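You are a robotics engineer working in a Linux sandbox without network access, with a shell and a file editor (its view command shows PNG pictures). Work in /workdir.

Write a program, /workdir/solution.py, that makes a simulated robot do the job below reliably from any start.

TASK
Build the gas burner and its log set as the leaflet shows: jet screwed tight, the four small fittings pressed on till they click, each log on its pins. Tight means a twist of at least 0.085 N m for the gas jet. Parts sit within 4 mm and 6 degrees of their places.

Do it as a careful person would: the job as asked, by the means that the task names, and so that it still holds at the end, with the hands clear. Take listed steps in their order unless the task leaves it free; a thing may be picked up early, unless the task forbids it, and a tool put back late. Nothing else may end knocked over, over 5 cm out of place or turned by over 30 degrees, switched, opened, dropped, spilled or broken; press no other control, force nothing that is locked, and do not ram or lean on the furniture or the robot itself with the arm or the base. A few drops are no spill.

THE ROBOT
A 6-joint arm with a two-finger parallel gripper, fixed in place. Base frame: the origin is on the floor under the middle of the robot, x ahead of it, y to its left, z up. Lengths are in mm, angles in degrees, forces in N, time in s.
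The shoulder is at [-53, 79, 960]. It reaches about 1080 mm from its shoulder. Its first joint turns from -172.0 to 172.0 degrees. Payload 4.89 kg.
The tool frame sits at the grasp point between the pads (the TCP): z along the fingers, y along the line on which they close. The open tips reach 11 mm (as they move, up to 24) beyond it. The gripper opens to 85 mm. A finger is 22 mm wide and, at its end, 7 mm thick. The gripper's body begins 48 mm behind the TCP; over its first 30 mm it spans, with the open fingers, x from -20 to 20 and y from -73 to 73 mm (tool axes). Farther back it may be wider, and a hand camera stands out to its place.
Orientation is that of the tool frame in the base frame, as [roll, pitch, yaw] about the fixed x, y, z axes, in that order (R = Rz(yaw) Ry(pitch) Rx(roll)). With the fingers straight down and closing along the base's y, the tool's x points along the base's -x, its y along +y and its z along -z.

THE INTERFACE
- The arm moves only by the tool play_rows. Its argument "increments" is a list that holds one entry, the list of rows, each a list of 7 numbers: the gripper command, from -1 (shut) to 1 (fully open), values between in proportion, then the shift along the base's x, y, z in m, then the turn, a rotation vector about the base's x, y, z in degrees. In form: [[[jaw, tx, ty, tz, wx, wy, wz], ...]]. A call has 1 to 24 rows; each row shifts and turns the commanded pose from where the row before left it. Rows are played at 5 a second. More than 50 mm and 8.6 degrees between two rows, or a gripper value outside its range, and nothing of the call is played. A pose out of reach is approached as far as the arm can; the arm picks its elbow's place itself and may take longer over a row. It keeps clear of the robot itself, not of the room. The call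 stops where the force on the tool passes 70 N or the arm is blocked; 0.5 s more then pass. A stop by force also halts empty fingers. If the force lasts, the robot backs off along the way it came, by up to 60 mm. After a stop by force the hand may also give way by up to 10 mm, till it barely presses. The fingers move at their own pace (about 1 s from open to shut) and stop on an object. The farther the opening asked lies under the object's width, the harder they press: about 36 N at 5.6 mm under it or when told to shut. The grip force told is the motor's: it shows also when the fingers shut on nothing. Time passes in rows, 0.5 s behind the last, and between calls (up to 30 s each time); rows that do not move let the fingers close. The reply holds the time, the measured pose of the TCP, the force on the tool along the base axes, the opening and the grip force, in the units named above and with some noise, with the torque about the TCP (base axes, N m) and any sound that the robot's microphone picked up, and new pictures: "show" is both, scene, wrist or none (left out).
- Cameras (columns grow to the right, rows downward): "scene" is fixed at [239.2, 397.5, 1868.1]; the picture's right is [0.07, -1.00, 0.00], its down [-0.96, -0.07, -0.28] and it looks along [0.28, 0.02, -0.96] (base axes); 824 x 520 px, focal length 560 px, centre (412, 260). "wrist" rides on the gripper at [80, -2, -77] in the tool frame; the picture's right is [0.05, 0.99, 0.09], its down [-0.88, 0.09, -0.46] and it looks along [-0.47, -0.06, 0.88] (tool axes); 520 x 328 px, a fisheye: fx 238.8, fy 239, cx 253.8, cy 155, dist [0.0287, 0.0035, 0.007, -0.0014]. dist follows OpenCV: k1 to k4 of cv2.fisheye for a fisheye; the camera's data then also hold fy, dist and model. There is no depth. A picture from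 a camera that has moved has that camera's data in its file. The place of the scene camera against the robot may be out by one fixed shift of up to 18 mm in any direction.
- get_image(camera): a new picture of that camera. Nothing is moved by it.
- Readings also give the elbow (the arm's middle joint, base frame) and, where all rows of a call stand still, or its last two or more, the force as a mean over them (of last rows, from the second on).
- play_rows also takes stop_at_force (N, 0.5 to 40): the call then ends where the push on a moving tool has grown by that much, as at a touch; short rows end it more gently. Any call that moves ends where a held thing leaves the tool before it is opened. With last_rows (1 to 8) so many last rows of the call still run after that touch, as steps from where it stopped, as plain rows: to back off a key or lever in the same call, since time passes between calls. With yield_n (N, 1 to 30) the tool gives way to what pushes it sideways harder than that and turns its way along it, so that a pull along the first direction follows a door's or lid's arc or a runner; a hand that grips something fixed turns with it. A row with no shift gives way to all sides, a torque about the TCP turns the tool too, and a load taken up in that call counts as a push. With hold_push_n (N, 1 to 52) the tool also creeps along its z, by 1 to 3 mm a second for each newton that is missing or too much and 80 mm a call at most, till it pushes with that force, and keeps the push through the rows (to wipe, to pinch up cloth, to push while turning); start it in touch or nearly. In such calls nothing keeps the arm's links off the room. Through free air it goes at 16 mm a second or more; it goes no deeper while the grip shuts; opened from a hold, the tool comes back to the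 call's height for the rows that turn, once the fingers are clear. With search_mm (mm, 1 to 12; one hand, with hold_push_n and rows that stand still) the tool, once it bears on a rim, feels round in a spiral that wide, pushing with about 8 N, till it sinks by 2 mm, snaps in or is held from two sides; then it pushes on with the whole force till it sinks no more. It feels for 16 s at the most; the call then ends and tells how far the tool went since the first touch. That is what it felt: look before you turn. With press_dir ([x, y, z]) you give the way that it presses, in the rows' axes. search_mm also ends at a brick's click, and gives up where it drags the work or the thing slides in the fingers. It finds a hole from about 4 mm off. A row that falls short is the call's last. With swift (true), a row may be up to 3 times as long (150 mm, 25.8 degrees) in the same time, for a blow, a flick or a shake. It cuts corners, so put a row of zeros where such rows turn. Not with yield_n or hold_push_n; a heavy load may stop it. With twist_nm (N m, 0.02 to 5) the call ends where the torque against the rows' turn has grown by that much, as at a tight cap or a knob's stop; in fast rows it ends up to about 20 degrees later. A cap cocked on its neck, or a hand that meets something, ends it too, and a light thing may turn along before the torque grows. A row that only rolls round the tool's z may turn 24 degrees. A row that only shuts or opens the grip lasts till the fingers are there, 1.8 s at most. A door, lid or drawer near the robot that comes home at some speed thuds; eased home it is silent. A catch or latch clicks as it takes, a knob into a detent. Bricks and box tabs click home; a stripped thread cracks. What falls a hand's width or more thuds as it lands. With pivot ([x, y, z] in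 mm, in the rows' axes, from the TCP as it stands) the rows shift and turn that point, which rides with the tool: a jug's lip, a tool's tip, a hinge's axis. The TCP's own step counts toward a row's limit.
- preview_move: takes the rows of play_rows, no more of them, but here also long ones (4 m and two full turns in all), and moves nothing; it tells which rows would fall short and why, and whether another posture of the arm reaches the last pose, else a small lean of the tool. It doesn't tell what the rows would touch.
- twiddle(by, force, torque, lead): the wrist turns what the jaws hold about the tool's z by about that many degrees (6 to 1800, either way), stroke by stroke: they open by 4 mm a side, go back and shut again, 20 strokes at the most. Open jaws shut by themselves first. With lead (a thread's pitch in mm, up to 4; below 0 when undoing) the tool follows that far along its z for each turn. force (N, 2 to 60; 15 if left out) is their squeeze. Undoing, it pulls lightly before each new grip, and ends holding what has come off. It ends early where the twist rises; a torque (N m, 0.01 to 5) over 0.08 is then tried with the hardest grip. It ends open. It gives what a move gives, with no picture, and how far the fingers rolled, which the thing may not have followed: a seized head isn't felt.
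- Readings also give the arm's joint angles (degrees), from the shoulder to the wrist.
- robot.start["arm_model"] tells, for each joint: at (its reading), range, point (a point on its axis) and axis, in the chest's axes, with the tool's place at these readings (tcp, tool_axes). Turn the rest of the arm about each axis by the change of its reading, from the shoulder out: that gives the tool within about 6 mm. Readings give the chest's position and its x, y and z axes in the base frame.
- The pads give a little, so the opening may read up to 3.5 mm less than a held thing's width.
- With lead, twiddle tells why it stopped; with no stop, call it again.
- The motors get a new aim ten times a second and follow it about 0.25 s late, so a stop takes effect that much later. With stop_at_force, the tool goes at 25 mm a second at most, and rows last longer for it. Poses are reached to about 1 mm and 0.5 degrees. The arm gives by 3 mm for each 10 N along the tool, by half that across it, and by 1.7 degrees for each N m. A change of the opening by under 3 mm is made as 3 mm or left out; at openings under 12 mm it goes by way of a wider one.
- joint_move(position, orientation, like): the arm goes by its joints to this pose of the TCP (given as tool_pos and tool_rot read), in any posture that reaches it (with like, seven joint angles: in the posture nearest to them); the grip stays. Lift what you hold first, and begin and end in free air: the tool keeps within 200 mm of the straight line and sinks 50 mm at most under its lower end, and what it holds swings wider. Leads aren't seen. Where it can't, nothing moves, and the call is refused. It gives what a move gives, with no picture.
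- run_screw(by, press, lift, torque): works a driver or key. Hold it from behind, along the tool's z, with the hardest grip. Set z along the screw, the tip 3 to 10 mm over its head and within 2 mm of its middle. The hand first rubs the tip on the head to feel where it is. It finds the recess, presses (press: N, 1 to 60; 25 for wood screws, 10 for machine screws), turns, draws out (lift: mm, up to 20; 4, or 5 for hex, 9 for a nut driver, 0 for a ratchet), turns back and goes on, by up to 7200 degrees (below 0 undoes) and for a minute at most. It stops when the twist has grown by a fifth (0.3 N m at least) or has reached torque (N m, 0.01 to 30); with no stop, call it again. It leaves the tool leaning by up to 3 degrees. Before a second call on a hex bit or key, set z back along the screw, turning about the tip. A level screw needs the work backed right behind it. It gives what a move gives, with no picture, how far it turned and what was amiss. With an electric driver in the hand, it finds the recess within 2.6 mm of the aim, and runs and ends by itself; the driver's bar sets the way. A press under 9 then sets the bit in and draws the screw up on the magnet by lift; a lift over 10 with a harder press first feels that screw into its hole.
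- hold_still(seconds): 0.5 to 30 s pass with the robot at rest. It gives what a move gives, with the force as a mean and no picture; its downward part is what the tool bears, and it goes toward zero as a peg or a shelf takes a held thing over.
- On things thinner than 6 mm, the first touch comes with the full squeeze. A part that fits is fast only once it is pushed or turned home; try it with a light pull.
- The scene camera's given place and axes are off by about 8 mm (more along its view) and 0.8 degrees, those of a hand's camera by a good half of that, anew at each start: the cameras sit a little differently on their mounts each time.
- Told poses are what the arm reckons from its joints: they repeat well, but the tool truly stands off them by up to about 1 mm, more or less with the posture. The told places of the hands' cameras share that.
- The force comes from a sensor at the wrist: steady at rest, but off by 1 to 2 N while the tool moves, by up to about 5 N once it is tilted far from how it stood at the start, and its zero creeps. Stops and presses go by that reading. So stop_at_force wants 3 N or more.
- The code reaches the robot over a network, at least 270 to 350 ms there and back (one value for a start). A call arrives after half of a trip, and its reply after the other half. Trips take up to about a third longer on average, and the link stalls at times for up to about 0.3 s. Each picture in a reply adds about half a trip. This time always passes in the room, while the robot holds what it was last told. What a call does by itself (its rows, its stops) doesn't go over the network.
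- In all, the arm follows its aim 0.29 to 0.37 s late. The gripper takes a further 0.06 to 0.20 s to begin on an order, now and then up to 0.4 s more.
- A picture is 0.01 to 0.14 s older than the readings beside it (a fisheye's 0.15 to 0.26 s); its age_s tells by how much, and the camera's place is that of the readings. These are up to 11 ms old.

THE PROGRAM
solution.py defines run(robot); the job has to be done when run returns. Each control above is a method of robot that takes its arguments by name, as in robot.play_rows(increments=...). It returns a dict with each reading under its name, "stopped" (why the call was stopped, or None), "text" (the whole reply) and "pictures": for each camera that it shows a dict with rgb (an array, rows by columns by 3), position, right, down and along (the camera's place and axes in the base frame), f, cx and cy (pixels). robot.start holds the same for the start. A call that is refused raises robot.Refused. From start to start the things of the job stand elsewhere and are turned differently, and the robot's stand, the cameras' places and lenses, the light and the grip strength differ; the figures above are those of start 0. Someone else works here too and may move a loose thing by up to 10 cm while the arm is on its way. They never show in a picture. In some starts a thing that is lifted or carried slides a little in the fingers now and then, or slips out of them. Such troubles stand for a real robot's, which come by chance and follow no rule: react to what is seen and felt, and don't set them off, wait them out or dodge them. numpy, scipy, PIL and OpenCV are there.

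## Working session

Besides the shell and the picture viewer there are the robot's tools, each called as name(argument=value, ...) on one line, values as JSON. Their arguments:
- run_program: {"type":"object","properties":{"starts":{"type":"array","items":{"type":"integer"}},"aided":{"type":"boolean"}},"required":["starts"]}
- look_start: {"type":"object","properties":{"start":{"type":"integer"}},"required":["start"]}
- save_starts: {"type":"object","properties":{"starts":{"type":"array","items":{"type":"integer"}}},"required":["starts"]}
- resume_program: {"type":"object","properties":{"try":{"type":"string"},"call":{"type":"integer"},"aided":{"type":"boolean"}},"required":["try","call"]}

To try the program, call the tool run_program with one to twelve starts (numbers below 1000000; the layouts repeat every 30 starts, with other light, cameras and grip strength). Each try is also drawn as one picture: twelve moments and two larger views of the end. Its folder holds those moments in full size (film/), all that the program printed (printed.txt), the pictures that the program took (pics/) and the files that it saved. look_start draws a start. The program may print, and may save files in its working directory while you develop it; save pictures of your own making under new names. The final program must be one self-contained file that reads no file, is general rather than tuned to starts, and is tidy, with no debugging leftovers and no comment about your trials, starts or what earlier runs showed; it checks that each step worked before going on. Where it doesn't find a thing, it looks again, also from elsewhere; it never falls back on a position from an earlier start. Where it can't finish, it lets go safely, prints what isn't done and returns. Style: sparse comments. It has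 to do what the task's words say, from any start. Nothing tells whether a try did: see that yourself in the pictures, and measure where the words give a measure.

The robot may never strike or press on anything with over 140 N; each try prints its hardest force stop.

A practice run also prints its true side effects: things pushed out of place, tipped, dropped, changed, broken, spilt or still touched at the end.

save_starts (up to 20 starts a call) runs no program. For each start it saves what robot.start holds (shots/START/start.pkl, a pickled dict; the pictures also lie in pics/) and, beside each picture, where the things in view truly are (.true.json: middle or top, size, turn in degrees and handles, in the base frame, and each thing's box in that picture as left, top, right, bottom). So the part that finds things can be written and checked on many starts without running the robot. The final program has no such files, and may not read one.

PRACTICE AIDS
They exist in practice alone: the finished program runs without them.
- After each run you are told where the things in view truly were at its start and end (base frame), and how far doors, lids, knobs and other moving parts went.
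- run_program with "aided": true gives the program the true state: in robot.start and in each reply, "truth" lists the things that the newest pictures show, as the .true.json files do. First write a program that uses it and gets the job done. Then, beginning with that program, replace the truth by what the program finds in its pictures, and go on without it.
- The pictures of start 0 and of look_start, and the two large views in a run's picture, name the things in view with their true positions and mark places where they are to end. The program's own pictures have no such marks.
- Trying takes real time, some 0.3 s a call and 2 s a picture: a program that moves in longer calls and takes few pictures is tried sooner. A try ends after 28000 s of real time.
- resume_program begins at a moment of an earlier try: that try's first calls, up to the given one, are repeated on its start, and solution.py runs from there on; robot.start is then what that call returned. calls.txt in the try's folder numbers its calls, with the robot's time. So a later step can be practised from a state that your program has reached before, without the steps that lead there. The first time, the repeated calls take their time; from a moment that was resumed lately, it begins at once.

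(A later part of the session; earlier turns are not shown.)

run_program(starts=[1,2,3,4,5,6,7,8,10,12,13,14], aided=true)

```text
start 1: the program ran to its end; ended at 21 s after 13 calls; force stops 0; side effects: none; picture: runs/010_start1/film.png
truly, at the start (base frame, mm): burner bar middle [346.0, 677.0, 758.0], turned 65.0 degrees; grate bar middle [615.0, 312.0, 782.0], turned 75.0 degrees; grate bar middle [787.0, 270.0, 782.0], turned -78.0 degrees; oak log middle [353.0, 847.0, 767.0], turned 57.0 degrees; ash log middle [208.0, 892.0, 767.0], turned -166.0 degrees; birch log middle [846.0, 178.0, 755.0], turned -150.0 degrees; charred log middle [806.0, 479.0, 755.0], turned 167.0 degrees; birch log middle [943.0, 589.0, 755.0], turned 132.0 degrees; gas jet middle [683.0, 708.0, 752.0], turned 42.0 degrees; pilot hood middle [501.0, 388.0, 752.0], turned 146.0 degrees; spark electrode middle [469.0, 437.0, 751.0], turned 59.0 degrees; flame sensor middle [845.0, 364.0, 750.0], turned -1.0 degrees; igniter button middle [738.0, 445.0, 753.0], turned -125.0 degrees
truly, at the end (base frame, mm): burner bar middle [346.0, 677.0, 758.0], turned 65.0 degrees; grate bar middle [615.0, 312.0, 782.0], turned 75.0 degrees; grate bar middle [787.0, 270.0, 782.0], turned -78.0 degrees; oak log middle [353.0, 847.0, 767.0], turned 57.0 degrees; ash log middle [208.0, 892.0, 767.0], turned -166.0 degrees; birch log middle [846.0, 178.0, 755.0], turned -150.0 degrees; charred log middle [806.0, 479.0, 755.0], turned 167.0 degrees; birch log middle [943.0, 589.0, 755.0], turned 132.0 degrees; gas jet middle [683.0, 708.0, 752.0], turned 42.0 degrees; pilot hood middle [501.0, 388.0, 752.0], turned 146.0 degrees; spark electrode middle [469.0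, 437.0, 751.0], turned 59.0 degrees; flame sensor middle [845.0, 364.0, 750.0], turned -1.0 degrees; igniter button middle [738.0, 445.0, 753.0], turned -125.0 degrees; wooden rest middle [355.0, 661.0, 747.0], turned -27.0 degrees

start 2: the program ran to its end; ended at 20 s after 13 calls; force stops 0; side effects: none; picture: runs/010_start2/film.png
truly, at the start (base frame, mm): burner bar middle [621.0, -212.0, 745.0], turned -49.0 degrees; grate bar middle [278.0, -549.0, 770.0], turned -114.0 degrees; grate bar middle [167.0, -612.0, 770.0], turned -167.0 degrees; oak log middle [894.0, -83.0, 755.0], turned -26.0 degrees; ash log middle [738.0, -119.0, 755.0], turned 136.0 degrees; birch log middle [106.0, -766.0, 743.0], turned -167.0 degrees; charred log middle [472.0, -781.0, 743.0], turned -139.0 degrees; birch log middle [331.0, -725.0, 743.0], turned -135.0 degrees; gas jet middle [55.0, -673.0, 740.0], turned 7.0 degrees; pilot hood middle [279.0, -381.0, 739.0], turned 104.0 degrees; spark electrode middle [400.0, -631.0, 739.0], turned -2.0 degrees; flame sensor middle [285.0, -486.0, 738.0], turned 137.0 degrees; igniter button middle [495.0, -630.0, 741.0], turned -89.0 degrees; burner pan middle [506.0, -397.0, 756.0], turned -133.0 degrees
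truly, at the end (base frame, mm): burner bar middle [621.0, -212.0, 745.0], turned -49.0 degrees; grate bar middle [278.0, -549.0, 770.0], turned -114.0 degrees; grate bar middle [167.0, -612.0, 770.0], turned -167.0 degrees; oak log middle [894.0, -83.0, 755.0], turned -26.0 degrees; ash log middle [738.0, -119.0, 755.0], turned 136.0 degrees; birch log middle [106.0, -766.0, 743.0], turned -167.0 degrees; charred log middle [472.0, -781.0, 743.0], turned -139.0 degrees; birch log middle [331.0, -725.0, 743.0], turned -135.0 degrees; gas jet middle [55.0, -673.0, 740.0], turned 7.0 degrees; pilot hood middle [279.0, -381.0, 739.0], turned 104.0 degrees; spark electrode middle [400.0, -631.0, 739.0], turned -2.0 degrees; flame sensor middle [285.0, -486.0, 738.0], turned 137.0 degrees; igniter button middle [495.0, -630.0, 741.0], turned -89.0 degrees; wooden rest middle [661.0, -229.0, 735.0], turned -152.0 degrees; burner pan middle [506.0, -397.0, 756.0], turned -133.0 degrees

start 3: the program ran to its end; ended at 24 s after 14 calls; force stops 0; side effects: none; picture: runs/010_start3/film.png
truly, at the start (base frame, mm): 
truly, at the end (base frame, mm): burner bar middle [587.0, 715.0, 746.0], turned 136.0 degrees; grate bar middle [857.0, 82.0, 776.0], turned 102.0 degrees; grate bar middle [654.0, 224.0, 776.0], turned -84.0 degrees; oak log middle [337.0, 744.0, 761.0], turned 54.0 degrees; ash log middle [200.0, 779.0, 761.0], turned 26.0 degrees; birch log middle [869.0, 460.0, 749.0], turned 151.0 degrees; charred log middle [784.0, 168.0, 749.0], turned 37.0 degrees; birch log middle [848.0, 369.0, 749.0], turned 121.0 degrees; gas jet middle [740.0, 273.0, 746.0], turned 74.0 degrees; pilot hood middle [492.0, 326.0, 746.0], turned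 157.0 degrees; spark electrode middle [622.0, 299.0, 745.0], turned 151.0 degrees; flame sensor middle [751.0, 511.0, 744.0], turned 84.0 degrees; igniter button middle [693.0, 400.0, 747.0], turned 151.0 degrees

start 4: the program ran to its end; ended at 23 s after 14 calls; force stops 0; side effects: none; picture: runs/010_start4/film.png
truly, at the start (base frame, mm): burner bar middle [254.0, 711.0, 748.0], turned 64.0 degrees; grate bar middle [676.0, 516.0, 772.0], turned -44.0 degrees; grate bar middle [650.0, 369.0, 772.0], turned -34.0 degrees; oak log middle [165.0, 747.0, 758.0], turned 59.0 degrees; ash log middle [-33.0, 827.0, 758.0], turned 174.0 degrees; birch log middle [820.0, 342.0, 745.0], turned -57.0 degrees; charred log middle [814.0, 648.0, 745.0], turned -135.0 degrees; birch log middle [644.0, 716.0, 745.0], turned 145.0 degrees; gas jet middle [402.0, 471.0, 743.0], turned 125.0 degrees; pilot hood middle [686.0, 279.0, 742.0], turned -31.0 degrees; spark electrode middle [751.0, 471.0, 742.0], turned 71.0 degrees; flame sensor middle [443.0, 777.0, 740.0], turned 38.0 degrees; igniter button middle [468.0, 386.0, 744.0], turned -63.0 degrees; burner pan middle [432.0, 622.0, 758.0], turned -30.0 degrees
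truly, at the end (base frame, mm): burner bar middle [254.0, 711.0, 748.0], turned 64.0 degrees; grate bar middle [676.0, 516.0, 772.0], turned -44.0 degrees; grate bar middle [650.0, 369.0, 772.0], turned -34.0 degrees; oak log middle [165.0, 747.0, 758.0], turned 59.0 degrees; ash log middle [-33.0, 827.0, 758.0], turned 174.0 degrees; birch log middle [820.0, 342.0, 745.0], turned -57.0 degrees; charred log middle [814.0, 648.0, 745.0], turned -135.0 degrees; birch log middle [644.0, 716.0, 745.0], turned 145.0 degrees; gas jet middle [402.0, 471.0, 743.0], turned 125.0 degrees; pilot hood middle [686.0, 279.0, 742.0], turned -31.0 degrees; spark electrode middle [751.0, 471.0, 742.0], turned 71.0 degrees; flame sensor middle [443.0, 777.0, 740.0], turned 38.0 degrees; igniter button middle [468.0, 386.0, 744.0], turned -63.0 degrees

start 5: the program ran to its end; ended at 20 s after 13 calls; force stops 0; side effects: none; picture: runs/010_start5/film.png
truly, at the start (base frame, mm): burner bar middle [681.0, 19.0, 759.0], turned 146.0 degrees; grate bar middle [328.0, -330.0, 785.0], turned -114.0 degrees; grate bar middle [300.0, -400.0, 785.0], turned -124.0 degrees; oak log middle [783.0, 66.0, 771.0], turned -51.0 degrees; ash log middle [762.0, 196.0, 771.0], turned -38.0 degrees; birch log middle [357.0, -261.0, 758.0], turned -47.0 degrees; charred log middle [292.0, -538.0, 758.0], turned -74.0 degrees; birch log middle [457.0, -414.0, 758.0], turned 73.0 degrees; gas jet middle [183.0, -446.0, 756.0], turned 139.0 degrees; pilot hood middle [575.0, -569.0, 755.0], turned -44.0 degrees; spark electrode middle [446.0, -82.0, 755.0], turned -58.0 degrees; flame sensor middle [373.0, -476.0, 753.0], turned -141.0 degrees; igniter button middle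 [603.0, -410.0, 757.0], turned 127.0 degrees; burner pan middle [576.0, -167.0, 771.0], turned -126.0 degrees; leaflet middle [913.0, -320.0, 879.0], turned -131.0 degrees; wooden rest middle [708.0, 32.0, 750.0], turned -139.0 degrees
truly, at the end (base frame, mm): burner bar middle [681.0, 19.0, 759.0], turned 146.0 degrees; grate bar middle [328.0, -330.0, 785.0], turned -114.0 degrees; grate bar middle [300.0, -400.0, 785.0], turned -124.0 degrees; oak log middle [783.0, 66.0, 771.0], turned -51.0 degrees; ash log middle [762.0, 196.0, 771.0], turned -38.0 degrees; birch log middle [357.0, -261.0, 758.0], turned -47.0 degrees; charred log middle [292.0, -538.0, 758.0], turned -74.0 degrees; birch log middle [457.0, -414.0, 758.0], turned 73.0 degrees; gas jet middle [183.0, -446.0, 756.0], turned 139.0 degrees; pilot hood middle [575.0, -569.0, 755.0], turned -44.0 degrees; spark electrode middle [446.0, -82.0, 755.0], turned -58.0 degrees; flame sensor middle [373.0, -476.0, 753.0], turned -141.0 degrees; igniter button middle [603.0, -410.0, 757.0], turned 127.0 degrees

start 6: the program ran to its end; ended at 22 s after 13 calls; force stops 0; side effects: none; picture: runs/010_start6/film.png
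truly, at the start (base frame, mm): burner bar middle [338.0, 650.0, 748.0], turned 48.0 degrees; grate bar middle [895.0, 381.0, 772.0], turned 71.0 degrees; grate bar middle [724.0, 294.0, 772.0], turned -118.0 degrees; oak log middle [334.0, 791.0, 757.0], turned 59.0 degrees; ash log middle [181.0, 862.0, 757.0], turned -104.0 degrees; birch log middle [923.0, 233.0, 745.0], turned 168.0 degrees; charred log middle [709.0, 199.0, 745.0], turned -13.0 degrees; birch log middle [743.0, 503.0, 745.0], turned -127.0 degrees; gas jet middle [594.0, 671.0, 742.0], turned -38.0 degrees; pilot hood middle [609.0, 315.0, 742.0], turned 151.0 degrees; spark electrode middle [579.0, 269.0, 741.0], turned 74.0 degrees; flame sensor middle [491.0, 290.0, 740.0], turned -85.0 degrees; igniter button middle [818.0, 160.0, 743.0], turned 97.0 degrees; burner pan middle [510.0, 532.0, 758.0], turned -39.0 degrees; wooden rest middle [346.0, 670.0, 737.0], turned -41.0 degrees
truly, at the end (base frame, mm): burner bar middle [338.0, 650.0, 748.0], turned 48.0 degrees; grate bar middle [895.0, 381.0, 772.0], turned 71.0 degrees; grate bar middle [724.0, 294.0, 772.0], turned -118.0 degrees; oak log middle [334.0, 791.0, 757.0], turned 59.0 degrees; ash log middle [181.0, 862.0, 757.0], turned -104.0 degrees; birch log middle [923.0, 233.0, 745.0], turned 168.0 degrees; charred log middle [709.0, 199.0, 745.0], turned -13.0 degrees; birch log middle [743.0, 503.0, 745.0], turned -127.0 degrees; gas jet middle [594.0, 671.0, 742.0], turned -38.0 degrees; pilot hood middle [609.0, 315.0, 742.0], turned 151.0 degrees; spark electrode middle [579.0, 269.0, 741.0], turned 74.0 degrees; flame sensor middle [491.0, 290.0, 740.0], turned -85.0 degrees; igniter button middle [818.0, 160.0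, 743.0], turned 97.0 degrees

start 7: the program ran to its end; ended at 24 s after 14 calls; force stops 0; side effects: none; picture: runs/010_start7/film.png
truly, at the start (base frame, mm): burner bar middle [143.0, 701.0, 758.0], turned 56.0 degrees; grate bar middle [50.0, 926.0, 782.0], turned 159.0 degrees; grate bar middle [547.0, 395.0, 782.0], turned -25.0 degrees; oak log middle [58.0, 765.0, 768.0], turned 63.0 degrees; ash log middle [371.0, 397.0, 768.0], turned -39.0 degrees; birch log middle [810.0, 532.0, 755.0], turned 122.0 degrees; charred log middle [619.0, 299.0, 755.0], turned 32.0 degrees; birch log middle [695.0, 433.0, 755.0], turned 48.0 degrees; gas jet middle [497.0, 758.0, 753.0], turned -125.0 degrees; pilot hood middle [605.0, 514.0, 752.0], turned -140.0 degrees; spark electrode middle [722.0, 273.0, 752.0], turned -31.0 degrees; flame sensor middle [609.0, 367.0, 750.0], turned -85.0 degrees; igniter button middle [585.0, 633.0, 754.0], turned 140.0 degrees; burner pan middle [388.0, 612.0, 768.0], turned -43.0 degrees; wooden rest middle [135.0, 681.0, 747.0], turned -42.0 degrees
truly, at the end (base frame, mm): burner bar middle [143.0, 701.0, 758.0], turned 56.0 degrees; grate bar middle [50.0, 926.0, 782.0], turned 159.0 degrees; grate bar middle [547.0, 395.0, 782.0], turned -25.0 degrees; oak log middle [58.0, 765.0, 768.0], turned 63.0 degrees; ash log middle [371.0, 397.0, 768.0], turned -39.0 degrees; birch log middle [810.0, 532.0, 755.0], turned 122.0 degrees; charred log middle [619.0, 299.0, 755.0], turned 32.0 degrees; birch log middle [695.0, 433.0, 755.0], turned 48.0 degrees; gas jet middle [497.0, 758.0, 753.0], turned -125.0 degrees; pilot hood middle [605.0, 514.0, 752.0], turned -140.0 degrees; spark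 electrode middle [722.0, 273.0, 752.0], turned -31.0 degrees; flame sensor middle [609.0, 367.0, 750.0], turned -85.0 degrees; igniter button middle [585.0, 633.0, 754.0], turned 140.0 degrees; wooden rest middle [135.0, 681.0, 747.0], turned -42.0 degrees

start 8: the program ran to its end; ended at 22 s after 13 calls; force stops 0; side effects: none; picture: runs/010_start8/film.png
truly, at the start (base frame, mm): burner bar middle [147.0, 673.0, 754.0], turned 67.0 degrees; grate bar middle [526.0, 389.0, 777.0], turned -44.0 degrees; grate bar middle [638.0, 177.0, 777.0], turned 67.0 degrees; oak log middle [165.0, 870.0, 763.0], turned 49.0 degrees; ash log middle [26.0, 947.0, 763.0], turned -123.0 degrees; birch log middle [683.0, 288.0, 750.0], turned -69.0 degrees; charred log middle [642.0, 462.0, 750.0], turned -40.0 degrees; birch log middle [738.0, 539.0, 750.0], turned -179.0 degrees; gas jet middle [475.0, 470.0, 748.0], turned -128.0 degrees; pilot hood middle [383.0, 368.0, 747.0], turned 169.0 degrees; spark electrode middle [527.0, 628.0, 747.0], turned -169.0 degrees; flame sensor middle [549.0, 310.0, 746.0], turned 150.0 degrees; igniter button middle [419.0, 778.0, 749.0], turned -123.0 degrees
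truly, at the end (base frame, mm): burner bar middle [147.0, 673.0, 754.0], turned 67.0 degrees; grate bar middle [526.0, 389.0, 777.0], turned -44.0 degrees; grate bar middle [638.0, 177.0, 777.0], turned 67.0 degrees; oak log middle [165.0, 870.0, 763.0], turned 49.0 degrees; ash log middle [26.0, 947.0, 763.0], turned -123.0 degrees; birch log middle [683.0, 288.0, 750.0], turned -69.0 degrees; charred log middle [642.0, 462.0, 750.0], turned -40.0 degrees; birch log middle [738.0, 539.0, 750.0], turned -179.0 degrees; gas jet middle [475.0, 470.0, 748.0], turned -128.0 degrees; pilot hood middle [383.0, 368.0, 747.0], turned 169.0 degrees; spark electrode middle [527.0, 628.0, 747.0], turned -169.0 degrees; flame sensor middle [549.0, 310.0, 746.0], turned 150.0 degrees; igniter button middle [419.0, 778.0, 749.0], turned -123.0 degrees; wooden rest middle [151.0, 703.0, 742.0], turned -39.0 degrees; burner pan middle [341.0, 594.0, 763.0], turned -38.0 degrees

start 10: the program ran to its end; ended at 23 s after 14 calls; force stops 0; side effects: none; picture: runs/010_start10/film.png
truly, at the start (base frame, mm): burner bar middle [370.0, 830.0, 757.0], turned 59.0 degrees; grate bar middle [623.0, 268.0, 780.0], turned 55.0 degrees; grate bar middle [632.0, 412.0, 780.0], turned -27.0 degrees; oak log middle [276.0, 836.0, 766.0], turned -114.0 degrees; ash log middle [142.0, 882.0, 766.0], turned -155.0 degrees; birch log middle [801.0, 264.0, 753.0], turned -115.0 degrees; charred log middle [746.0, 512.0, 753.0], turned 121.0 degrees; birch log middle [903.0, 524.0, 753.0], turned -53.0 degrees; gas jet middle [730.0, 700.0, 751.0], turned -30.0 degrees; pilot hood middle [628.0, 693.0, 750.0], turned -23.0 degrees; spark electrode middle [504.0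, 371.0, 750.0], turned -83.0 degrees; flame sensor middle [350.0, 502.0, 749.0], turned -158.0 degrees; igniter button middle [454.0, 405.0, 752.0], turned -121.0 degrees
truly, at the end (base frame, mm): burner bar middle [370.0, 830.0, 757.0], turned 59.0 degrees; grate bar middle [623.0, 268.0, 780.0], turned 55.0 degrees; grate bar middle [632.0, 412.0, 780.0], turned -27.0 degrees; oak log middle [276.0, 836.0, 766.0], turned -114.0 degrees; ash log middle [142.0, 882.0, 766.0], turned -155.0 degrees; birch log middle [801.0, 264.0, 753.0], turned -115.0 degrees; charred log middle [746.0, 512.0, 753.0], turned 121.0 degrees; birch log middle [903.0, 524.0, 753.0], turned -53.0 degrees; gas jet middle [730.0, 700.0, 751.0], turned -30.0 degrees; pilot hood middle [628.0, 693.0, 750.0], turned -23.0 degrees; spark electrode middle [504.0, 371.0, 750.0], turned -83.0 degrees; flame sensor middle [350.0, 502.0, 749.0], turned -158.0 degrees; igniter button middle [454.0, 405.0, 752.0], turned -121.0 degrees

start 12: the program ran to its end; ended at 24 s after 14 calls; force stops 0; side effects: none; picture: runs/010_start12/film.png
truly, at the start (base frame, mm): burner bar middle [431.0, 758.0, 753.0], turned 42.0 degrees; grate bar middle [892.0, 477.0, 777.0], turned -163.0 degrees; grate bar middle [685.0, 311.0, 777.0], turned 6.0 degrees; oak log middle [291.0, 705.0, 762.0], turned 55.0 degrees; ash log middle [274.0, 954.0, 762.0], turned -92.0 degrees; birch log middle [736.0, 395.0, 750.0], turned -53.0 degrees; charred log middle [823.0, 416.0, 750.0], turned -44.0 degrees; birch log middle [740.0, 211.0, 750.0], turned 37.0 degrees; gas jet middle [952.0, 338.0, 747.0], turned 59.0 degrees; pilot hood middle [656.0, 660.0, 747.0], turned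 20.0 degrees; spark electrode middle [880.0, 272.0, 746.0], turned 29.0 degrees; flame sensor middle [869.0, 156.0, 745.0], turned 66.0 degrees; igniter button middle [548.0, 271.0, 748.0], turned -102.0 degrees; burner pan middle [515.0, 520.0, 763.0], turned -42.0 degrees
truly, at the end (base frame, mm): burner bar middle [431.0, 758.0, 753.0], turned 42.0 degrees; grate bar middle [892.0, 477.0, 777.0], turned -163.0 degrees; grate bar middle [685.0, 311.0, 777.0], turned 6.0 degrees; oak log middle [291.0, 705.0, 762.0], turned 55.0 degrees; ash log middle [274.0, 954.0, 762.0], turned -92.0 degrees; charred log middle [823.0, 416.0, 750.0], turned -44.0 degrees; birch log middle [740.0, 211.0, 750.0], turned 37.0 degrees; pilot hood middle [656.0, 660.0, 747.0], turned 20.0 degrees; spark electrode middle [880.0, 272.0, 746.0], turned 29.0 degrees; igniter button middle [548.0, 271.0, 748.0], turned -102.0 degrees; wooden rest middle [442.0, 745.0, 742.0], turned -41.0 degrees; burner pan middle [515.0, 520.0, 763.0], turned -42.0 degrees

start 13: the program ran to its end; ended at 21 s after 13 calls; force stops 0; side effects: none; picture: runs/010_start13/film.png
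truly, at the start (base frame, mm): burner bar middle [414.0, 654.0, 746.0], turned 40.0 degrees; grate bar middle [826.0, 402.0, 770.0], turned 59.0 degrees; grate bar middle [685.0, 131.0, 770.0], turned -63.0 degrees; oak log middle [347.0, 740.0, 756.0], turned 41.0 degrees; ash log middle [259.0, 877.0, 756.0], turned -28.0 degrees; birch log middle [801.0, 221.0, 743.0], turned 148.0 degrees; charred log middle [721.0, 50.0, 743.0], turned -8.0 degrees; birch log middle [856.0, 261.0, 743.0], turned -50.0 degrees; gas jet middle [584.0, 152.0, 741.0], turned -81.0 degrees; pilot hood middle [703.0, 351.0, 740.0], turned 34.0 degrees; spark electrode middle [820.0, 72.0, 740.0], turned -14.0 degrees; flame sensor middle [446.0, 273.0, 738.0], turned -65.0 degrees; igniter button middle [615.0, 285.0, 742.0], turned 59.0 degrees; burner pan middle [521.0, 468.0, 756.0], turned -51.0 degrees
truly, at the end (base frame, mm): burner bar middle [414.0, 654.0, 746.0], turned 40.0 degrees; grate bar middle [826.0, 402.0, 770.0], turned 59.0 degrees; grate bar middle [685.0, 131.0, 770.0], turned -63.0 degrees; oak log middle [347.0, 740.0, 756.0], turned 41.0 degrees; ash log middle [259.0, 877.0, 756.0], turned -28.0 degrees; birch log middle [801.0, 221.0, 743.0], turned 148.0 degrees; charred log middle [721.0, 50.0, 743.0], turned -8.0 degrees; birch log middle [856.0, 261.0, 743.0], turned -50.0 degrees; gas jet middle [584.0, 152.0, 741.0], turned -81.0 degrees; pilot hood middle [703.0, 351.0, 740.0], turned 34.0 degrees; spark electrode middle [820.0, 72.0, 740.0], turned -14.0 degrees; flame sensor middle [446.0, 273.0, 738.0], turned -65.0 degrees; igniter button middle [615.0, 285.0, 742.0], turned 59.0 degrees; wooden rest middle [430.0, 685.0, 735.0], turned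 -42.0 degrees

start 14: the program ran to its end; ended at 24 s after 14 calls; force stops 0; side effects: none; picture: runs/010_start14/film.png
truly, at the start (base frame, mm): burner bar middle [365.0, 673.0, 752.0], turned 44.0 degrees; grate bar middle [849.0, 483.0, 778.0], turned 22.0 degrees; grate bar middle [586.0, 253.0, 778.0], turned 11.0 degrees; oak log middle [162.0, 841.0, 764.0], turned 35.0 degrees; ash log middle [222.0, 719.0, 764.0], turned 57.0 degrees; birch log middle [700.0, 218.0, 751.0], turned 35.0 degrees; charred log middle [828.0, 187.0, 751.0], turned -150.0 degrees; birch log middle [787.0, 364.0, 751.0], turned -50.0 degrees; gas jet middle [594.0, 678.0, 749.0], turned -93.0 degrees; pilot hood middle [719.0, 447.0, 748.0], turned 105.0 degrees; spark electrode middle [655.0, 348.0, 748.0], turned 101.0 degrees; flame sensor middle [378.0, 438.0, 746.0], turned -77.0 degrees; igniter button middle [701.0, 519.0, 750.0], turned -31.0 degrees; burner pan middle [487.0, 533.0, 764.0], turned -47.0 degrees
truly, at the end (base frame, mm): burner bar middle [365.0, 673.0, 752.0], turned 44.0 degrees; grate bar middle [849.0, 483.0, 778.0], turned 22.0 degrees; grate bar middle [586.0, 253.0, 778.0], turned 11.0 degrees; oak log middle [162.0, 841.0, 764.0], turned 35.0 degrees; ash log middle [222.0, 719.0, 764.0], turned 57.0 degrees; birch log middle [700.0, 218.0, 751.0], turned 35.0 degrees; charred log middle [828.0, 187.0, 751.0], turned -150.0 degrees; birch log middle [787.0, 364.0, 751.0], turned -50.0 degrees; gas jet middle [594.0, 678.0, 749.0], turned -93.0 degrees; pilot hood middle [719.0, 447.0, 748.0], turned 105.0 degrees; spark electrode middle [655.0, 348.0, 748.0], turned 101.0 degrees; flame sensor middle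 [378.0, 438.0, 746.0], turned -77.0 degrees; igniter button middle [701.0, 519.0, 750.0], turned -31.0 degrees; wooden rest middle [340.0, 729.0, 743.0], turned -20.0 degrees; burner pan middle [487.0, 533.0, 764.0], turned -47.0 degrees
```

run_program(starts=[15,16,17,18,19,20,21,22,23,24,25,26], aided=true)

```text
start 15: the program ran to its end; ended at 21 s after 13 calls; force stops 0; side effects: none; picture: runs/011_start15/film.png
truly, at the start (base frame, mm): burner bar middle [813.0, 68.0, 764.0], turned -24.0 degrees; grate bar middle [484.0, -315.0, 788.0], turned -113.0 degrees; grate bar middle [438.0, -393.0, 788.0], turned -123.0 degrees; oak log middle [942.0, 85.0, 773.0], turned -19.0 degrees; ash log middle [1004.0, 298.0, 773.0], turned -2.0 degrees; birch log middle [358.0, -540.0, 761.0], turned -114.0 degrees; charred log middle [638.0, -587.0, 761.0], turned 89.0 degrees; birch log middle [572.0, -419.0, 761.0], turned -129.0 degrees; gas jet middle [709.0, -366.0, 758.0], turned -4.0 degrees; pilot hood middle [627.0, -438.0, 758.0], turned -174.0 degrees; spark electrode middle [848.0, -221.0, 757.0], turned 97.0 degrees; flame sensor middle [750.0, -426.0, 756.0], turned -4.0 degrees; igniter button middle [513.0, -131.0, 759.0], turned 40.0 degrees; burner pan middle [713.0, -137.0, 774.0], turned -106.0 degrees
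truly, at the end (base frame, mm): burner bar middle [813.0, 68.0, 764.0], turned -24.0 degrees; grate bar middle [484.0, -315.0, 788.0], turned -113.0 degrees; grate bar middle [438.0, -393.0, 788.0], turned -123.0 degrees; oak log middle [942.0, 85.0, 773.0], turned -19.0 degrees; ash log middle [1004.0, 298.0, 773.0], turned -2.0 degrees; birch log middle [358.0, -540.0, 761.0], turned -114.0 degrees; charred log middle [638.0, -587.0, 761.0], turned 89.0 degrees; birch log middle [572.0, -419.0, 761.0], turned -129.0 degrees; gas jet middle [709.0, -366.0, 758.0], turned -4.0 degrees; pilot hood middle [627.0, -438.0, 758.0], turned -174.0 degrees; spark electrode middle [848.0, -221.0, 757.0], turned 97.0 degrees; flame sensor middle [750.0, -426.0, 756.0], turned -4.0 degrees; igniter button middle [513.0, -131.0, 759.0], turned 40.0 degrees; wooden rest middle [816.0, 56.0, 753.0], turned -116.0 degrees; burner pan middle [713.0, -137.0, 774.0], turned -106.0 degrees

start 16: the program ran to its end; ended at 24 s after 14 calls; force stops 0; side effects: none; picture: runs/011_start16/film.png
truly, at the start (base frame, mm): burner bar middle [393.0, 725.0, 759.0], turned 38.0 degrees; grate bar middle [701.0, 342.0, 783.0], turned 117.0 degrees; grate bar middle [715.0, 283.0, 783.0], turned -58.0 degrees; oak log middle [397.0, 853.0, 768.0], turned 33.0 degrees; ash log middle [168.0, 814.0, 768.0], turned -157.0 degrees; birch log middle [848.0, 224.0, 756.0], turned -38.0 degrees; charred log middle [891.0, 531.0, 756.0], turned -15.0 degrees; birch log middle [869.0, 383.0, 756.0], turned -48.0 degrees; gas jet middle [596.0, 290.0, 753.0], turned 171.0 degrees; pilot hood middle [404.0, 404.0, 752.0], turned -40.0 degrees; spark electrode middle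 [769.0, 485.0, 752.0], turned 19.0 degrees; flame sensor middle [524.0, 295.0, 751.0], turned 131.0 degrees; igniter button middle [717.0, 200.0, 754.0], turned 39.0 degrees; burner pan middle [535.0, 530.0, 769.0], turned -59.0 degrees
truly, at the end (base frame, mm): burner bar middle [393.0, 725.0, 759.0], turned 38.0 degrees; grate bar middle [701.0, 342.0, 783.0], turned 117.0 degrees; grate bar middle [715.0, 283.0, 783.0], turned -58.0 degrees; oak log middle [397.0, 853.0, 768.0], turned 33.0 degrees; ash log middle [168.0, 814.0, 768.0], turned -157.0 degrees; birch log middle [848.0, 224.0, 756.0], turned -38.0 degrees; charred log middle [891.0, 531.0, 756.0], turned -15.0 degrees; birch log middle [869.0, 383.0, 756.0], turned -48.0 degrees; gas jet middle [596.0, 290.0, 753.0], turned 171.0 degrees; pilot hood middle [404.0, 404.0, 752.0], turned -40.0 degrees; spark electrode middle [769.0, 485.0, 752.0], turned 19.0 degrees; flame sensor middle [524.0, 295.0, 751.0], turned 131.0 degrees; igniter button middle [717.0, 200.0, 754.0], turned 39.0 degrees; wooden rest middle [386.0, 744.0, 748.0], turned -57.0 degrees

start 17: the program ran to its end; ended at 21 s after 13 calls; force stops 0; side effects: none; picture: runs/011_start17/film.png
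truly, at the start (base frame, mm): burner bar middle [301.0, 605.0, 749.0], turned 69.0 degrees; grate bar middle [637.0, 267.0, 773.0], turned -34.0 degrees; grate bar middle [736.0, 278.0, 773.0], turned 138.0 degrees; oak log middle [170.0, 732.0, 758.0], turned -146.0 degrees; ash log middle [210.0, 580.0, 758.0], turned -118.0 degrees; birch log middle [858.0, 520.0, 746.0], turned -19.0 degrees; charred log middle [787.0, 90.0, 746.0], turned 134.0 degrees; birch log middle [864.0, 254.0, 746.0], turned 119.0 degrees; gas jet middle [742.0, 525.0, 743.0], turned 74.0 degrees; pilot hood middle [570.0, 284.0, 743.0], turned -50.0 degrees; spark electrode middle [599.0, 614.0, 742.0], turned 52.0 degrees; flame sensor middle [686.0, 414.0, 741.0], turned 9.0 degrees; igniter button middle [521.0, 279.0, 744.0], turned -105.0 degrees; burner pan middle [483.0, 487.0, 759.0], turned -37.0 degrees
truly, at the end (base frame, mm): burner bar middle [301.0, 605.0, 749.0], turned 69.0 degrees; grate bar middle [637.0, 267.0, 773.0], turned -34.0 degrees; grate bar middle [736.0, 278.0, 773.0], turned 138.0 degrees; oak log middle [170.0, 732.0, 758.0], turned -146.0 degrees; ash log middle [210.0, 580.0, 758.0], turned -118.0 degrees; birch log middle [858.0, 520.0, 746.0], turned -19.0 degrees; charred log middle [787.0, 90.0, 746.0], turned 134.0 degrees; birch log middle [864.0, 254.0, 746.0], turned 119.0 degrees; gas jet middle [742.0, 525.0, 743.0], turned 74.0 degrees; pilot hood middle [570.0, 284.0, 743.0], turned -50.0 degrees; spark electrode middle [599.0, 614.0, 742.0], turned 52.0 degrees; flame sensor middle [686.0, 414.0, 741.0], turned 9.0 degrees; igniter button middle [521.0, 279.0, 744.0], turned -105.0 degrees; wooden rest middle [302.0, 591.0, 738.0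], turned -37.0 degrees

start 18: the program ran to its end; ended at 24 s after 14 calls; force stops 0; side effects: none; picture: runs/011_start18/film.png
truly, at the start (base frame, mm): burner bar middle [252.0, 752.0, 749.0], turned 64.0 degrees; grate bar middle [559.0, 347.0, 773.0], turned -42.0 degrees; grate bar middle [21.0, 855.0, 773.0], turned -28.0 degrees; oak log middle [175.0, 797.0, 759.0], turned 57.0 degrees; ash log middle [784.0, 365.0, 759.0], turned 127.0 degrees; birch log middle [695.0, 267.0, 746.0], turned 123.0 degrees; charred log middle [838.0, 602.0, 746.0], turned 119.0 degrees; birch log middle [713.0, 654.0, 746.0], turned 39.0 degrees; gas jet middle [586.0, 499.0, 744.0], turned 100.0 degrees; pilot hood middle [316.0, 457.0, 743.0], turned 118.0 degrees; spark electrode middle [375.0, 416.0, 743.0], turned -116.0 degrees; flame sensor middle [515.0, 708.0, 741.0], turned 129.0 degrees; igniter button middle [490.0, 382.0, 745.0], turned 133.0 degrees; burner pan middle [404.0, 602.0, 759.0], turned -36.0 degrees; wooden rest middle [255.0, 767.0, 738.0], turned -35.0 degrees
truly, at the end (base frame, mm): burner bar middle [252.0, 752.0, 749.0], turned 64.0 degrees; grate bar middle [559.0, 347.0, 773.0], turned -42.0 degrees; grate bar middle [21.0, 855.0, 773.0], turned -28.0 degrees; oak log middle [175.0, 797.0, 759.0], turned 57.0 degrees; ash log middle [784.0, 365.0, 759.0], turned 127.0 degrees; birch log middle [695.0, 267.0, 746.0], turned 123.0 degrees; charred log middle [838.0, 602.0, 746.0], turned 119.0 degrees; birch log middle [713.0, 654.0, 746.0], turned 39.0 degrees; gas jet middle [586.0, 499.0, 744.0], turned 100.0 degrees; pilot hood middle [316.0, 457.0, 743.0], turned 118.0 degrees; spark electrode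 middle [375.0, 416.0, 743.0], turned -116.0 degrees; flame sensor middle [515.0, 708.0, 741.0], turned 129.0 degrees; igniter button middle [490.0, 382.0, 745.0], turned 133.0 degrees

start 19: the program ran to its end; ended at 24 s after 14 calls; force stops 0; side effects: none; picture: runs/011_start19/film.png
truly, at the start (base frame, mm): burner bar middle [337.0, 788.0, 761.0], turned 53.0 degrees; grate bar middle [662.0, 330.0, 784.0], turned -32.0 degrees; grate bar middle [807.0, 340.0, 784.0], turned -136.0 degrees; oak log middle [147.0, 861.0, 770.0], turned 60.0 degrees; ash log middle [247.0, 812.0, 770.0], turned -114.0 degrees; birch log middle [719.0, 229.0, 757.0], turned 70.0 degrees; charred log middle [751.0, 583.0, 757.0], turned 21.0 degrees; birch log middle [829.0, 397.0, 757.0], turned -46.0 degrees; gas jet middle [570.0, 275.0, 755.0], turned -17.0 degrees; pilot hood middle [536.0, 367.0, 754.0], turned 24.0 degrees; spark electrode middle [604.0, 355.0, 754.0], turned 126.0 degrees; flame sensor middle [472.0, 401.0, 752.0], turned -61.0 degrees; igniter button middle [788.0, 223.0, 756.0], turned 44.0 degrees
truly, at the end (base frame, mm): burner bar middle [337.0, 788.0, 761.0], turned 53.0 degrees; grate bar middle [662.0, 330.0, 784.0], turned -32.0 degrees; grate bar middle [807.0, 340.0, 784.0], turned -136.0 degrees; oak log middle [147.0, 861.0, 770.0], turned 60.0 degrees; ash log middle [247.0, 812.0, 770.0], turned -114.0 degrees; birch log middle [719.0, 229.0, 757.0], turned 70.0 degrees; charred log middle [751.0, 583.0, 757.0], turned 21.0 degrees; birch log middle [829.0, 397.0, 757.0], turned -46.0 degrees; gas jet middle [570.0, 275.0, 755.0], turned -17.0 degrees; pilot hood middle [536.0, 367.0, 754.0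], turned 24.0 degrees; spark electrode middle [604.0, 355.0, 754.0], turned 126.0 degrees; flame sensor middle [472.0, 401.0, 752.0], turned -61.0 degrees; igniter button middle [788.0, 223.0, 756.0], turned 44.0 degrees

start 20: the program ran to its end; ended at 20 s after 13 calls; force stops 0; side effects: none; picture: runs/011_start20/film.png
truly, at the start (base frame, mm): burner bar middle [351.0, 685.0, 761.0], turned 48.0 degrees; grate bar middle [646.0, 249.0, 784.0], turned 54.0 degrees; grate bar middle [293.0, 874.0, 784.0], turned -16.0 degrees; oak log middle [306.0, 732.0, 770.0], turned 44.0 degrees; ash log middle [763.0, 375.0, 770.0], turned 49.0 degrees; birch log middle [787.0, 152.0, 757.0], turned -7.0 degrees; charred log middle [968.0, 304.0, 757.0], turned -160.0 degrees; birch log middle [720.0, 592.0, 757.0], turned 132.0 degrees; gas jet middle [888.0, 408.0, 755.0], turned -10.0 degrees; pilot hood middle [387.0, 460.0, 754.0], turned -98.0 degrees; spark electrode middle [830.0, 279.0, 754.0], turned -45.0 degrees; flame sensor middle [993.0, 482.0, 753.0], turned 114.0 degrees; igniter button middle [661.0, 338.0, 756.0], turned 137.0 degrees
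truly, at the end (base frame, mm): burner bar middle [351.0, 685.0, 761.0], turned 48.0 degrees; grate bar middle [646.0, 249.0, 784.0], turned 54.0 degrees; grate bar middle [293.0, 874.0, 784.0], turned -16.0 degrees; oak log middle [306.0, 732.0, 770.0], turned 44.0 degrees; ash log middle [763.0, 375.0, 770.0], turned 49.0 degrees; birch log middle [787.0, 152.0, 757.0], turned -7.0 degrees; charred log middle [968.0, 304.0, 757.0], turned -160.0 degrees; birch log middle [720.0, 592.0, 757.0], turned 132.0 degrees; gas jet middle [888.0, 408.0, 755.0], turned -10.0 degrees; pilot hood middle [387.0, 460.0, 754.0], turned -98.0 degrees; spark electrode middle [830.0, 279.0, 754.0], turned -45.0 degrees; flame sensor middle [993.0, 482.0, 753.0], turned 114.0 degrees; igniter button middle [661.0, 338.0, 756.0], turned 137.0 degrees; wooden rest middle [347.0, 681.0, 749.0], turned -45.0 degrees; burner pan middle [522.0, 545.0, 770.0], turned -45.0 degrees

start 21: the program ran to its end; ended at 22 s after 13 calls; force stops 0; side effects: none; picture: runs/011_start21/film.png
truly, at the start (base frame, mm): burner bar middle [418.0, 620.0, 745.0], turned 42.0 degrees; grate bar middle [684.0, 111.0, 770.0], turned 108.0 degrees; grate bar middle [772.0, 12.0, 770.0], turned 100.0 degrees; oak log middle [353.0, 703.0, 756.0], turned 23.0 degrees; ash log middle [321.0, 893.0, 756.0], turned -13.0 degrees; birch log middle [862.0, 346.0, 743.0], turned -123.0 degrees; charred log middle [774.0, 288.0, 743.0], turned 106.0 degrees; birch log middle [724.0, 618.0, 743.0], turned 168.0 degrees; gas jet middle [827.0, 148.0, 741.0], turned 23.0 degrees; pilot hood middle [981.0, 257.0, 740.0], turned 8.0 degrees; spark electrode middle [879.0, 228.0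, 740.0], turned 137.0 degrees; flame sensor middle [866.0, 425.0, 738.0], turned 27.0 degrees; igniter button middle [721.0, 531.0, 742.0], turned 50.0 degrees; wooden rest middle [411.0, 644.0, 735.0], turned -70.0 degrees; burner pan middle [560.0, 458.0, 756.0], turned -59.0 degrees
truly, at the end (base frame, mm): burner bar middle [418.0, 620.0, 745.0], turned 42.0 degrees; grate bar middle [684.0, 111.0, 770.0], turned 108.0 degrees; grate bar middle [772.0, 12.0, 770.0], turned 100.0 degrees; oak log middle [353.0, 703.0, 756.0], turned 23.0 degrees; ash log middle [321.0, 893.0, 756.0], turned -13.0 degrees; birch log middle [862.0, 346.0, 743.0], turned -123.0 degrees; charred log middle [774.0, 288.0, 743.0], turned 106.0 degrees; birch log middle [724.0, 618.0, 743.0], turned 168.0 degrees; gas jet middle [827.0, 148.0, 741.0], turned 23.0 degrees; pilot hood middle [981.0, 257.0, 740.0], turned 8.0 degrees; spark electrode middle [879.0, 228.0, 740.0], turned 137.0 degrees; flame sensor middle [866.0, 425.0, 738.0], turned 27.0 degrees; igniter button middle [721.0, 531.0, 742.0], turned 50.0 degrees

start 22: the program ran to its end; ended at 22 s after 13 calls; force stops 0; side effects: none; picture: runs/011_start22/film.png
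truly, at the start (base frame, mm): burner bar middle [417.0, 608.0, 756.0], turned 35.0 degrees; grate bar middle [577.0, 205.0, 780.0], turned -32.0 degrees; grate bar middle [647.0, 124.0, 780.0], turned -48.0 degrees; oak log middle [316.0, 808.0, 765.0], turned 50.0 degrees; ash log middle [436.0, 737.0, 765.0], turned 23.0 degrees; birch log middle [825.0, 230.0, 753.0], turned 131.0 degrees; charred log middle [734.0, 1.0, 753.0], turned -152.0 degrees; birch log middle [933.0, 278.0, 753.0], turned 2.0 degrees; gas jet middle [764.0, 401.0, 750.0], turned -33.0 degrees; pilot hood middle [687.0, 295.0, 749.0], turned 10.0 degrees; spark electrode middle [371.0, 408.0, 749.0], turned -49.0 degrees; flame sensor middle [665.0, 557.0, 748.0], turned 12.0 degrees; igniter button middle [753.0, 512.0, 751.0], turned -105.0 degrees; burner pan middle [556.0, 451.0, 766.0], turned -57.0 degrees
truly, at the end (base frame, mm): burner bar middle [417.0, 608.0, 756.0], turned 35.0 degrees; grate bar middle [577.0, 205.0, 780.0], turned -32.0 degrees; grate bar middle [647.0, 124.0, 780.0], turned -48.0 degrees; oak log middle [316.0, 808.0, 765.0], turned 50.0 degrees; ash log middle [436.0, 737.0, 765.0], turned 23.0 degrees; birch log middle [825.0, 230.0, 753.0], turned 131.0 degrees; charred log middle [734.0, 1.0, 753.0], turned -152.0 degrees; birch log middle [933.0, 278.0, 753.0], turned 2.0 degrees; pilot hood middle [687.0, 295.0, 749.0], turned 10.0 degrees; spark electrode middle [371.0, 408.0, 749.0], turned -49.0 degrees; flame sensor middle [665.0, 557.0, 748.0], turned 12.0 degrees; igniter button middle [753.0, 512.0, 751.0], turned -105.0 degrees; wooden rest middle [406.0, 608.0, 745.0], turned -51.0 degrees

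start 23: the program ran to its end; ended at 20 s after 13 calls; force stops 0; side effects: none; picture: runs/011_start23/film.png
truly, at the start (base frame, mm): burner bar middle [247.0, 611.0, 764.0], turned 42.0 degrees; grate bar middle [77.0, 763.0, 788.0], turned -150.0 degrees; grate bar middle [741.0, 566.0, 788.0], turned 51.0 degrees; oak log middle [220.0, 686.0, 773.0], turned 40.0 degrees; ash log middle [721.0, 278.0, 773.0], turned 130.0 degrees; birch log middle [851.0, 121.0, 761.0], turned -122.0 degrees; charred log middle [755.0, 395.0, 761.0], turned 139.0 degrees; birch log middle [876.0, 313.0, 761.0], turned 23.0 degrees; gas jet middle [552.0, 272.0, 758.0], turned 64.0 degrees; pilot hood middle [680.0, 223.0, 758.0], turned 70.0 degrees; spark electrode middle [637.0, 576.0, 757.0], turned 82.0 degrees; flame sensor middle [819.0, 432.0, 756.0], turned 112.0 degrees; igniter button middle [575.0, 679.0, 759.0], turned 13.0 degrees
truly, at the end (base frame, mm): burner bar middle [247.0, 611.0, 764.0], turned 42.0 degrees; grate bar middle [77.0, 763.0, 788.0], turned -150.0 degrees; grate bar middle [741.0, 566.0, 788.0], turned 51.0 degrees; oak log middle [220.0, 686.0, 773.0], turned 40.0 degrees; ash log middle [721.0, 278.0, 773.0], turned 130.0 degrees; birch log middle [851.0, 121.0, 761.0], turned -122.0 degrees; charred log middle [755.0, 395.0, 761.0], turned 139.0 degrees; birch log middle [876.0, 313.0, 761.0], turned 23.0 degrees; gas jet middle [552.0, 272.0, 758.0], turned 64.0 degrees; pilot hood middle [680.0, 223.0, 758.0], turned 70.0 degrees; spark electrode middle [637.0, 576.0, 757.0], turned 82.0 degrees; flame sensor middle [819.0, 432.0, 756.0], turned 112.0 degrees; igniter button middle [575.0, 679.0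, 759.0], turned 13.0 degrees; wooden rest middle [295.0, 646.0, 753.0], turned -38.0 degrees; burner pan middle [475.0, 505.0, 774.0], turned -53.0 degrees

start 24: the program ran to its end; ended at 23 s after 14 calls; force stops 0; side effects: none; picture: runs/011_start24/film.png
truly, at the start (base frame, mm): burner bar middle [338.0, 756.0, 758.0], turned 52.0 degrees; grate bar middle [651.0, 397.0, 782.0], turned -49.0 degrees; grate bar middle [697.0, 326.0, 782.0], turned -33.0 degrees; oak log middle [231.0, 812.0, 768.0], turned 64.0 degrees; ash log middle [68.0, 873.0, 768.0], turned -69.0 degrees; birch log middle [802.0, 233.0, 755.0], turned 46.0 degrees; charred log middle [782.0, 464.0, 755.0], turned -51.0 degrees; birch log middle [889.0, 542.0, 755.0], turned 133.0 degrees; gas jet middle [638.0, 722.0, 753.0], turned -28.0 degrees; pilot hood middle [445.0, 468.0, 752.0], turned 70.0 degrees; spark electrode middle [758.0, 591.0, 752.0], turned -176.0 degrees; flame sensor middle [692.0, 553.0, 750.0], turned 168.0 degrees; igniter button middle [720.0, 616.0, 754.0], turned -128.0 degrees
truly, at the end (base frame, mm): burner bar middle [338.0, 756.0, 758.0], turned 52.0 degrees; grate bar middle [651.0, 397.0, 782.0], turned -49.0 degrees; grate bar middle [697.0, 326.0, 782.0], turned -33.0 degrees; oak log middle [231.0, 812.0, 768.0], turned 64.0 degrees; ash log middle [68.0, 873.0, 768.0], turned -69.0 degrees; birch log middle [802.0, 233.0, 755.0], turned 46.0 degrees; charred log middle [782.0, 464.0, 755.0], turned -51.0 degrees; birch log middle [889.0, 542.0, 755.0], turned 133.0 degrees; gas jet middle [638.0, 722.0, 753.0], turned -28.0 degrees; pilot hood middle [445.0, 468.0, 752.0], turned 70.0 degrees; spark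 electrode middle [758.0, 591.0, 752.0], turned -176.0 degrees; flame sensor middle [692.0, 553.0, 750.0], turned 168.0 degrees; igniter button middle [720.0, 616.0, 754.0], turned -128.0 degrees

start 25: the program ran to its end; ended at 23 s after 14 calls; force stops 0; side effects: none; picture: runs/011_start25/film.png
truly, at the start (base frame, mm): burner bar middle [397.0, 752.0, 750.0], turned -135.0 degrees; grate bar middle [632.0, 297.0, 774.0], turned -37.0 degrees; grate bar middle [676.0, 220.0, 774.0], turned -52.0 degrees; oak log middle [216.0, 954.0, 759.0], turned -105.0 degrees; ash log middle [357.0, 803.0, 759.0], turned -135.0 degrees; birch log middle [724.0, 153.0, 747.0], turned 25.0 degrees; charred log middle [799.0, 95.0, 747.0], turned -112.0 degrees; birch log middle [880.0, 392.0, 747.0], turned 116.0 degrees; gas jet middle [529.0, 304.0, 744.0], turned 64.0 degrees; pilot hood middle [500.0, 354.0, 744.0], turned -45.0 degrees; spark electrode middle [689.0, 432.0, 743.0], turned -161.0 degrees; flame sensor middle [659.0, 635.0, 742.0], turned -142.0 degrees; igniter button middle [407.0, 486.0, 745.0], turned -114.0 degrees
truly, at the end (base frame, mm): burner bar middle [397.0, 752.0, 750.0], turned -135.0 degrees; grate bar middle [632.0, 297.0, 774.0], turned -37.0 degrees; grate bar middle [676.0, 220.0, 774.0], turned -52.0 degrees; oak log middle [216.0, 954.0, 759.0], turned -105.0 degrees; ash log middle [357.0, 803.0, 759.0], turned -135.0 degrees; birch log middle [724.0, 153.0, 747.0], turned 25.0 degrees; charred log middle [799.0, 95.0, 747.0], turned -112.0 degrees; birch log middle [880.0, 392.0, 747.0], turned 116.0 degrees; gas jet middle [529.0, 304.0, 744.0], turned 64.0 degrees; pilot hood middle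 [500.0, 354.0, 744.0], turned -45.0 degrees; spark electrode middle [689.0, 432.0, 743.0], turned -161.0 degrees; flame sensor middle [659.0, 635.0, 742.0], turned -142.0 degrees; igniter button middle [407.0, 486.0, 745.0], turned -114.0 degrees

start 26: the program ran to its end; ended at 25 s after 14 calls; force stops 0; side effects: none; picture: runs/011_start26/film.png
truly, at the start (base frame, mm): burner bar middle [323.0, 814.0, 751.0], turned -119.0 degrees; grate bar middle [679.0, 591.0, 775.0], turned 150.0 degrees; grate bar middle [668.0, 469.0, 775.0], turned -47.0 degrees; oak log middle [62.0, 895.0, 761.0], turned 85.0 degrees; ash log middle [191.0, 802.0, 761.0], turned 65.0 degrees; birch log middle [827.0, 484.0, 748.0], turned -114.0 degrees; charred log middle [854.0, 650.0, 748.0], turned -103.0 degrees; birch log middle [926.0, 381.0, 748.0], turned 91.0 degrees; gas jet middle [513.0, 875.0, 746.0], turned 179.0 degrees; pilot hood middle [452.0, 515.0, 745.0], turned -75.0 degrees; spark electrode middle [718.0, 375.0, 745.0], turned -94.0 degrees; flame sensor middle [800.0, 558.0, 743.0], turned 51.0 degrees; igniter button middle [532.0, 453.0, 747.0], turned -145.0 degrees; wooden rest middle [275.0, 753.0, 740.0], turned -46.0 degrees
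truly, at the end (base frame, mm): burner bar middle [323.0, 814.0, 751.0], turned -119.0 degrees; grate bar middle [679.0, 591.0, 775.0], turned 150.0 degrees; grate bar middle [668.0, 469.0, 775.0], turned -47.0 degrees; oak log middle [62.0, 895.0, 761.0], turned 85.0 degrees; ash log middle [191.0, 802.0, 761.0], turned 65.0 degrees; birch log middle [827.0, 484.0, 748.0], turned -114.0 degrees; charred log middle [854.0, 650.0, 748.0], turned -103.0 degrees; birch log middle [926.0, 381.0, 748.0], turned 91.0 degrees; gas jet middle [513.0, 875.0, 746.0], turned 179.0 degrees; pilot hood middle [452.0, 515.0, 745.0], turned -75.0 degrees; spark electrode middle [718.0, 375.0, 745.0], turned -94.0 degrees; flame sensor middle [800.0, 558.0, 743.0], turned 51.0 degrees; igniter button middle [532.0, 453.0, 747.0], turned -145.0 degrees
```

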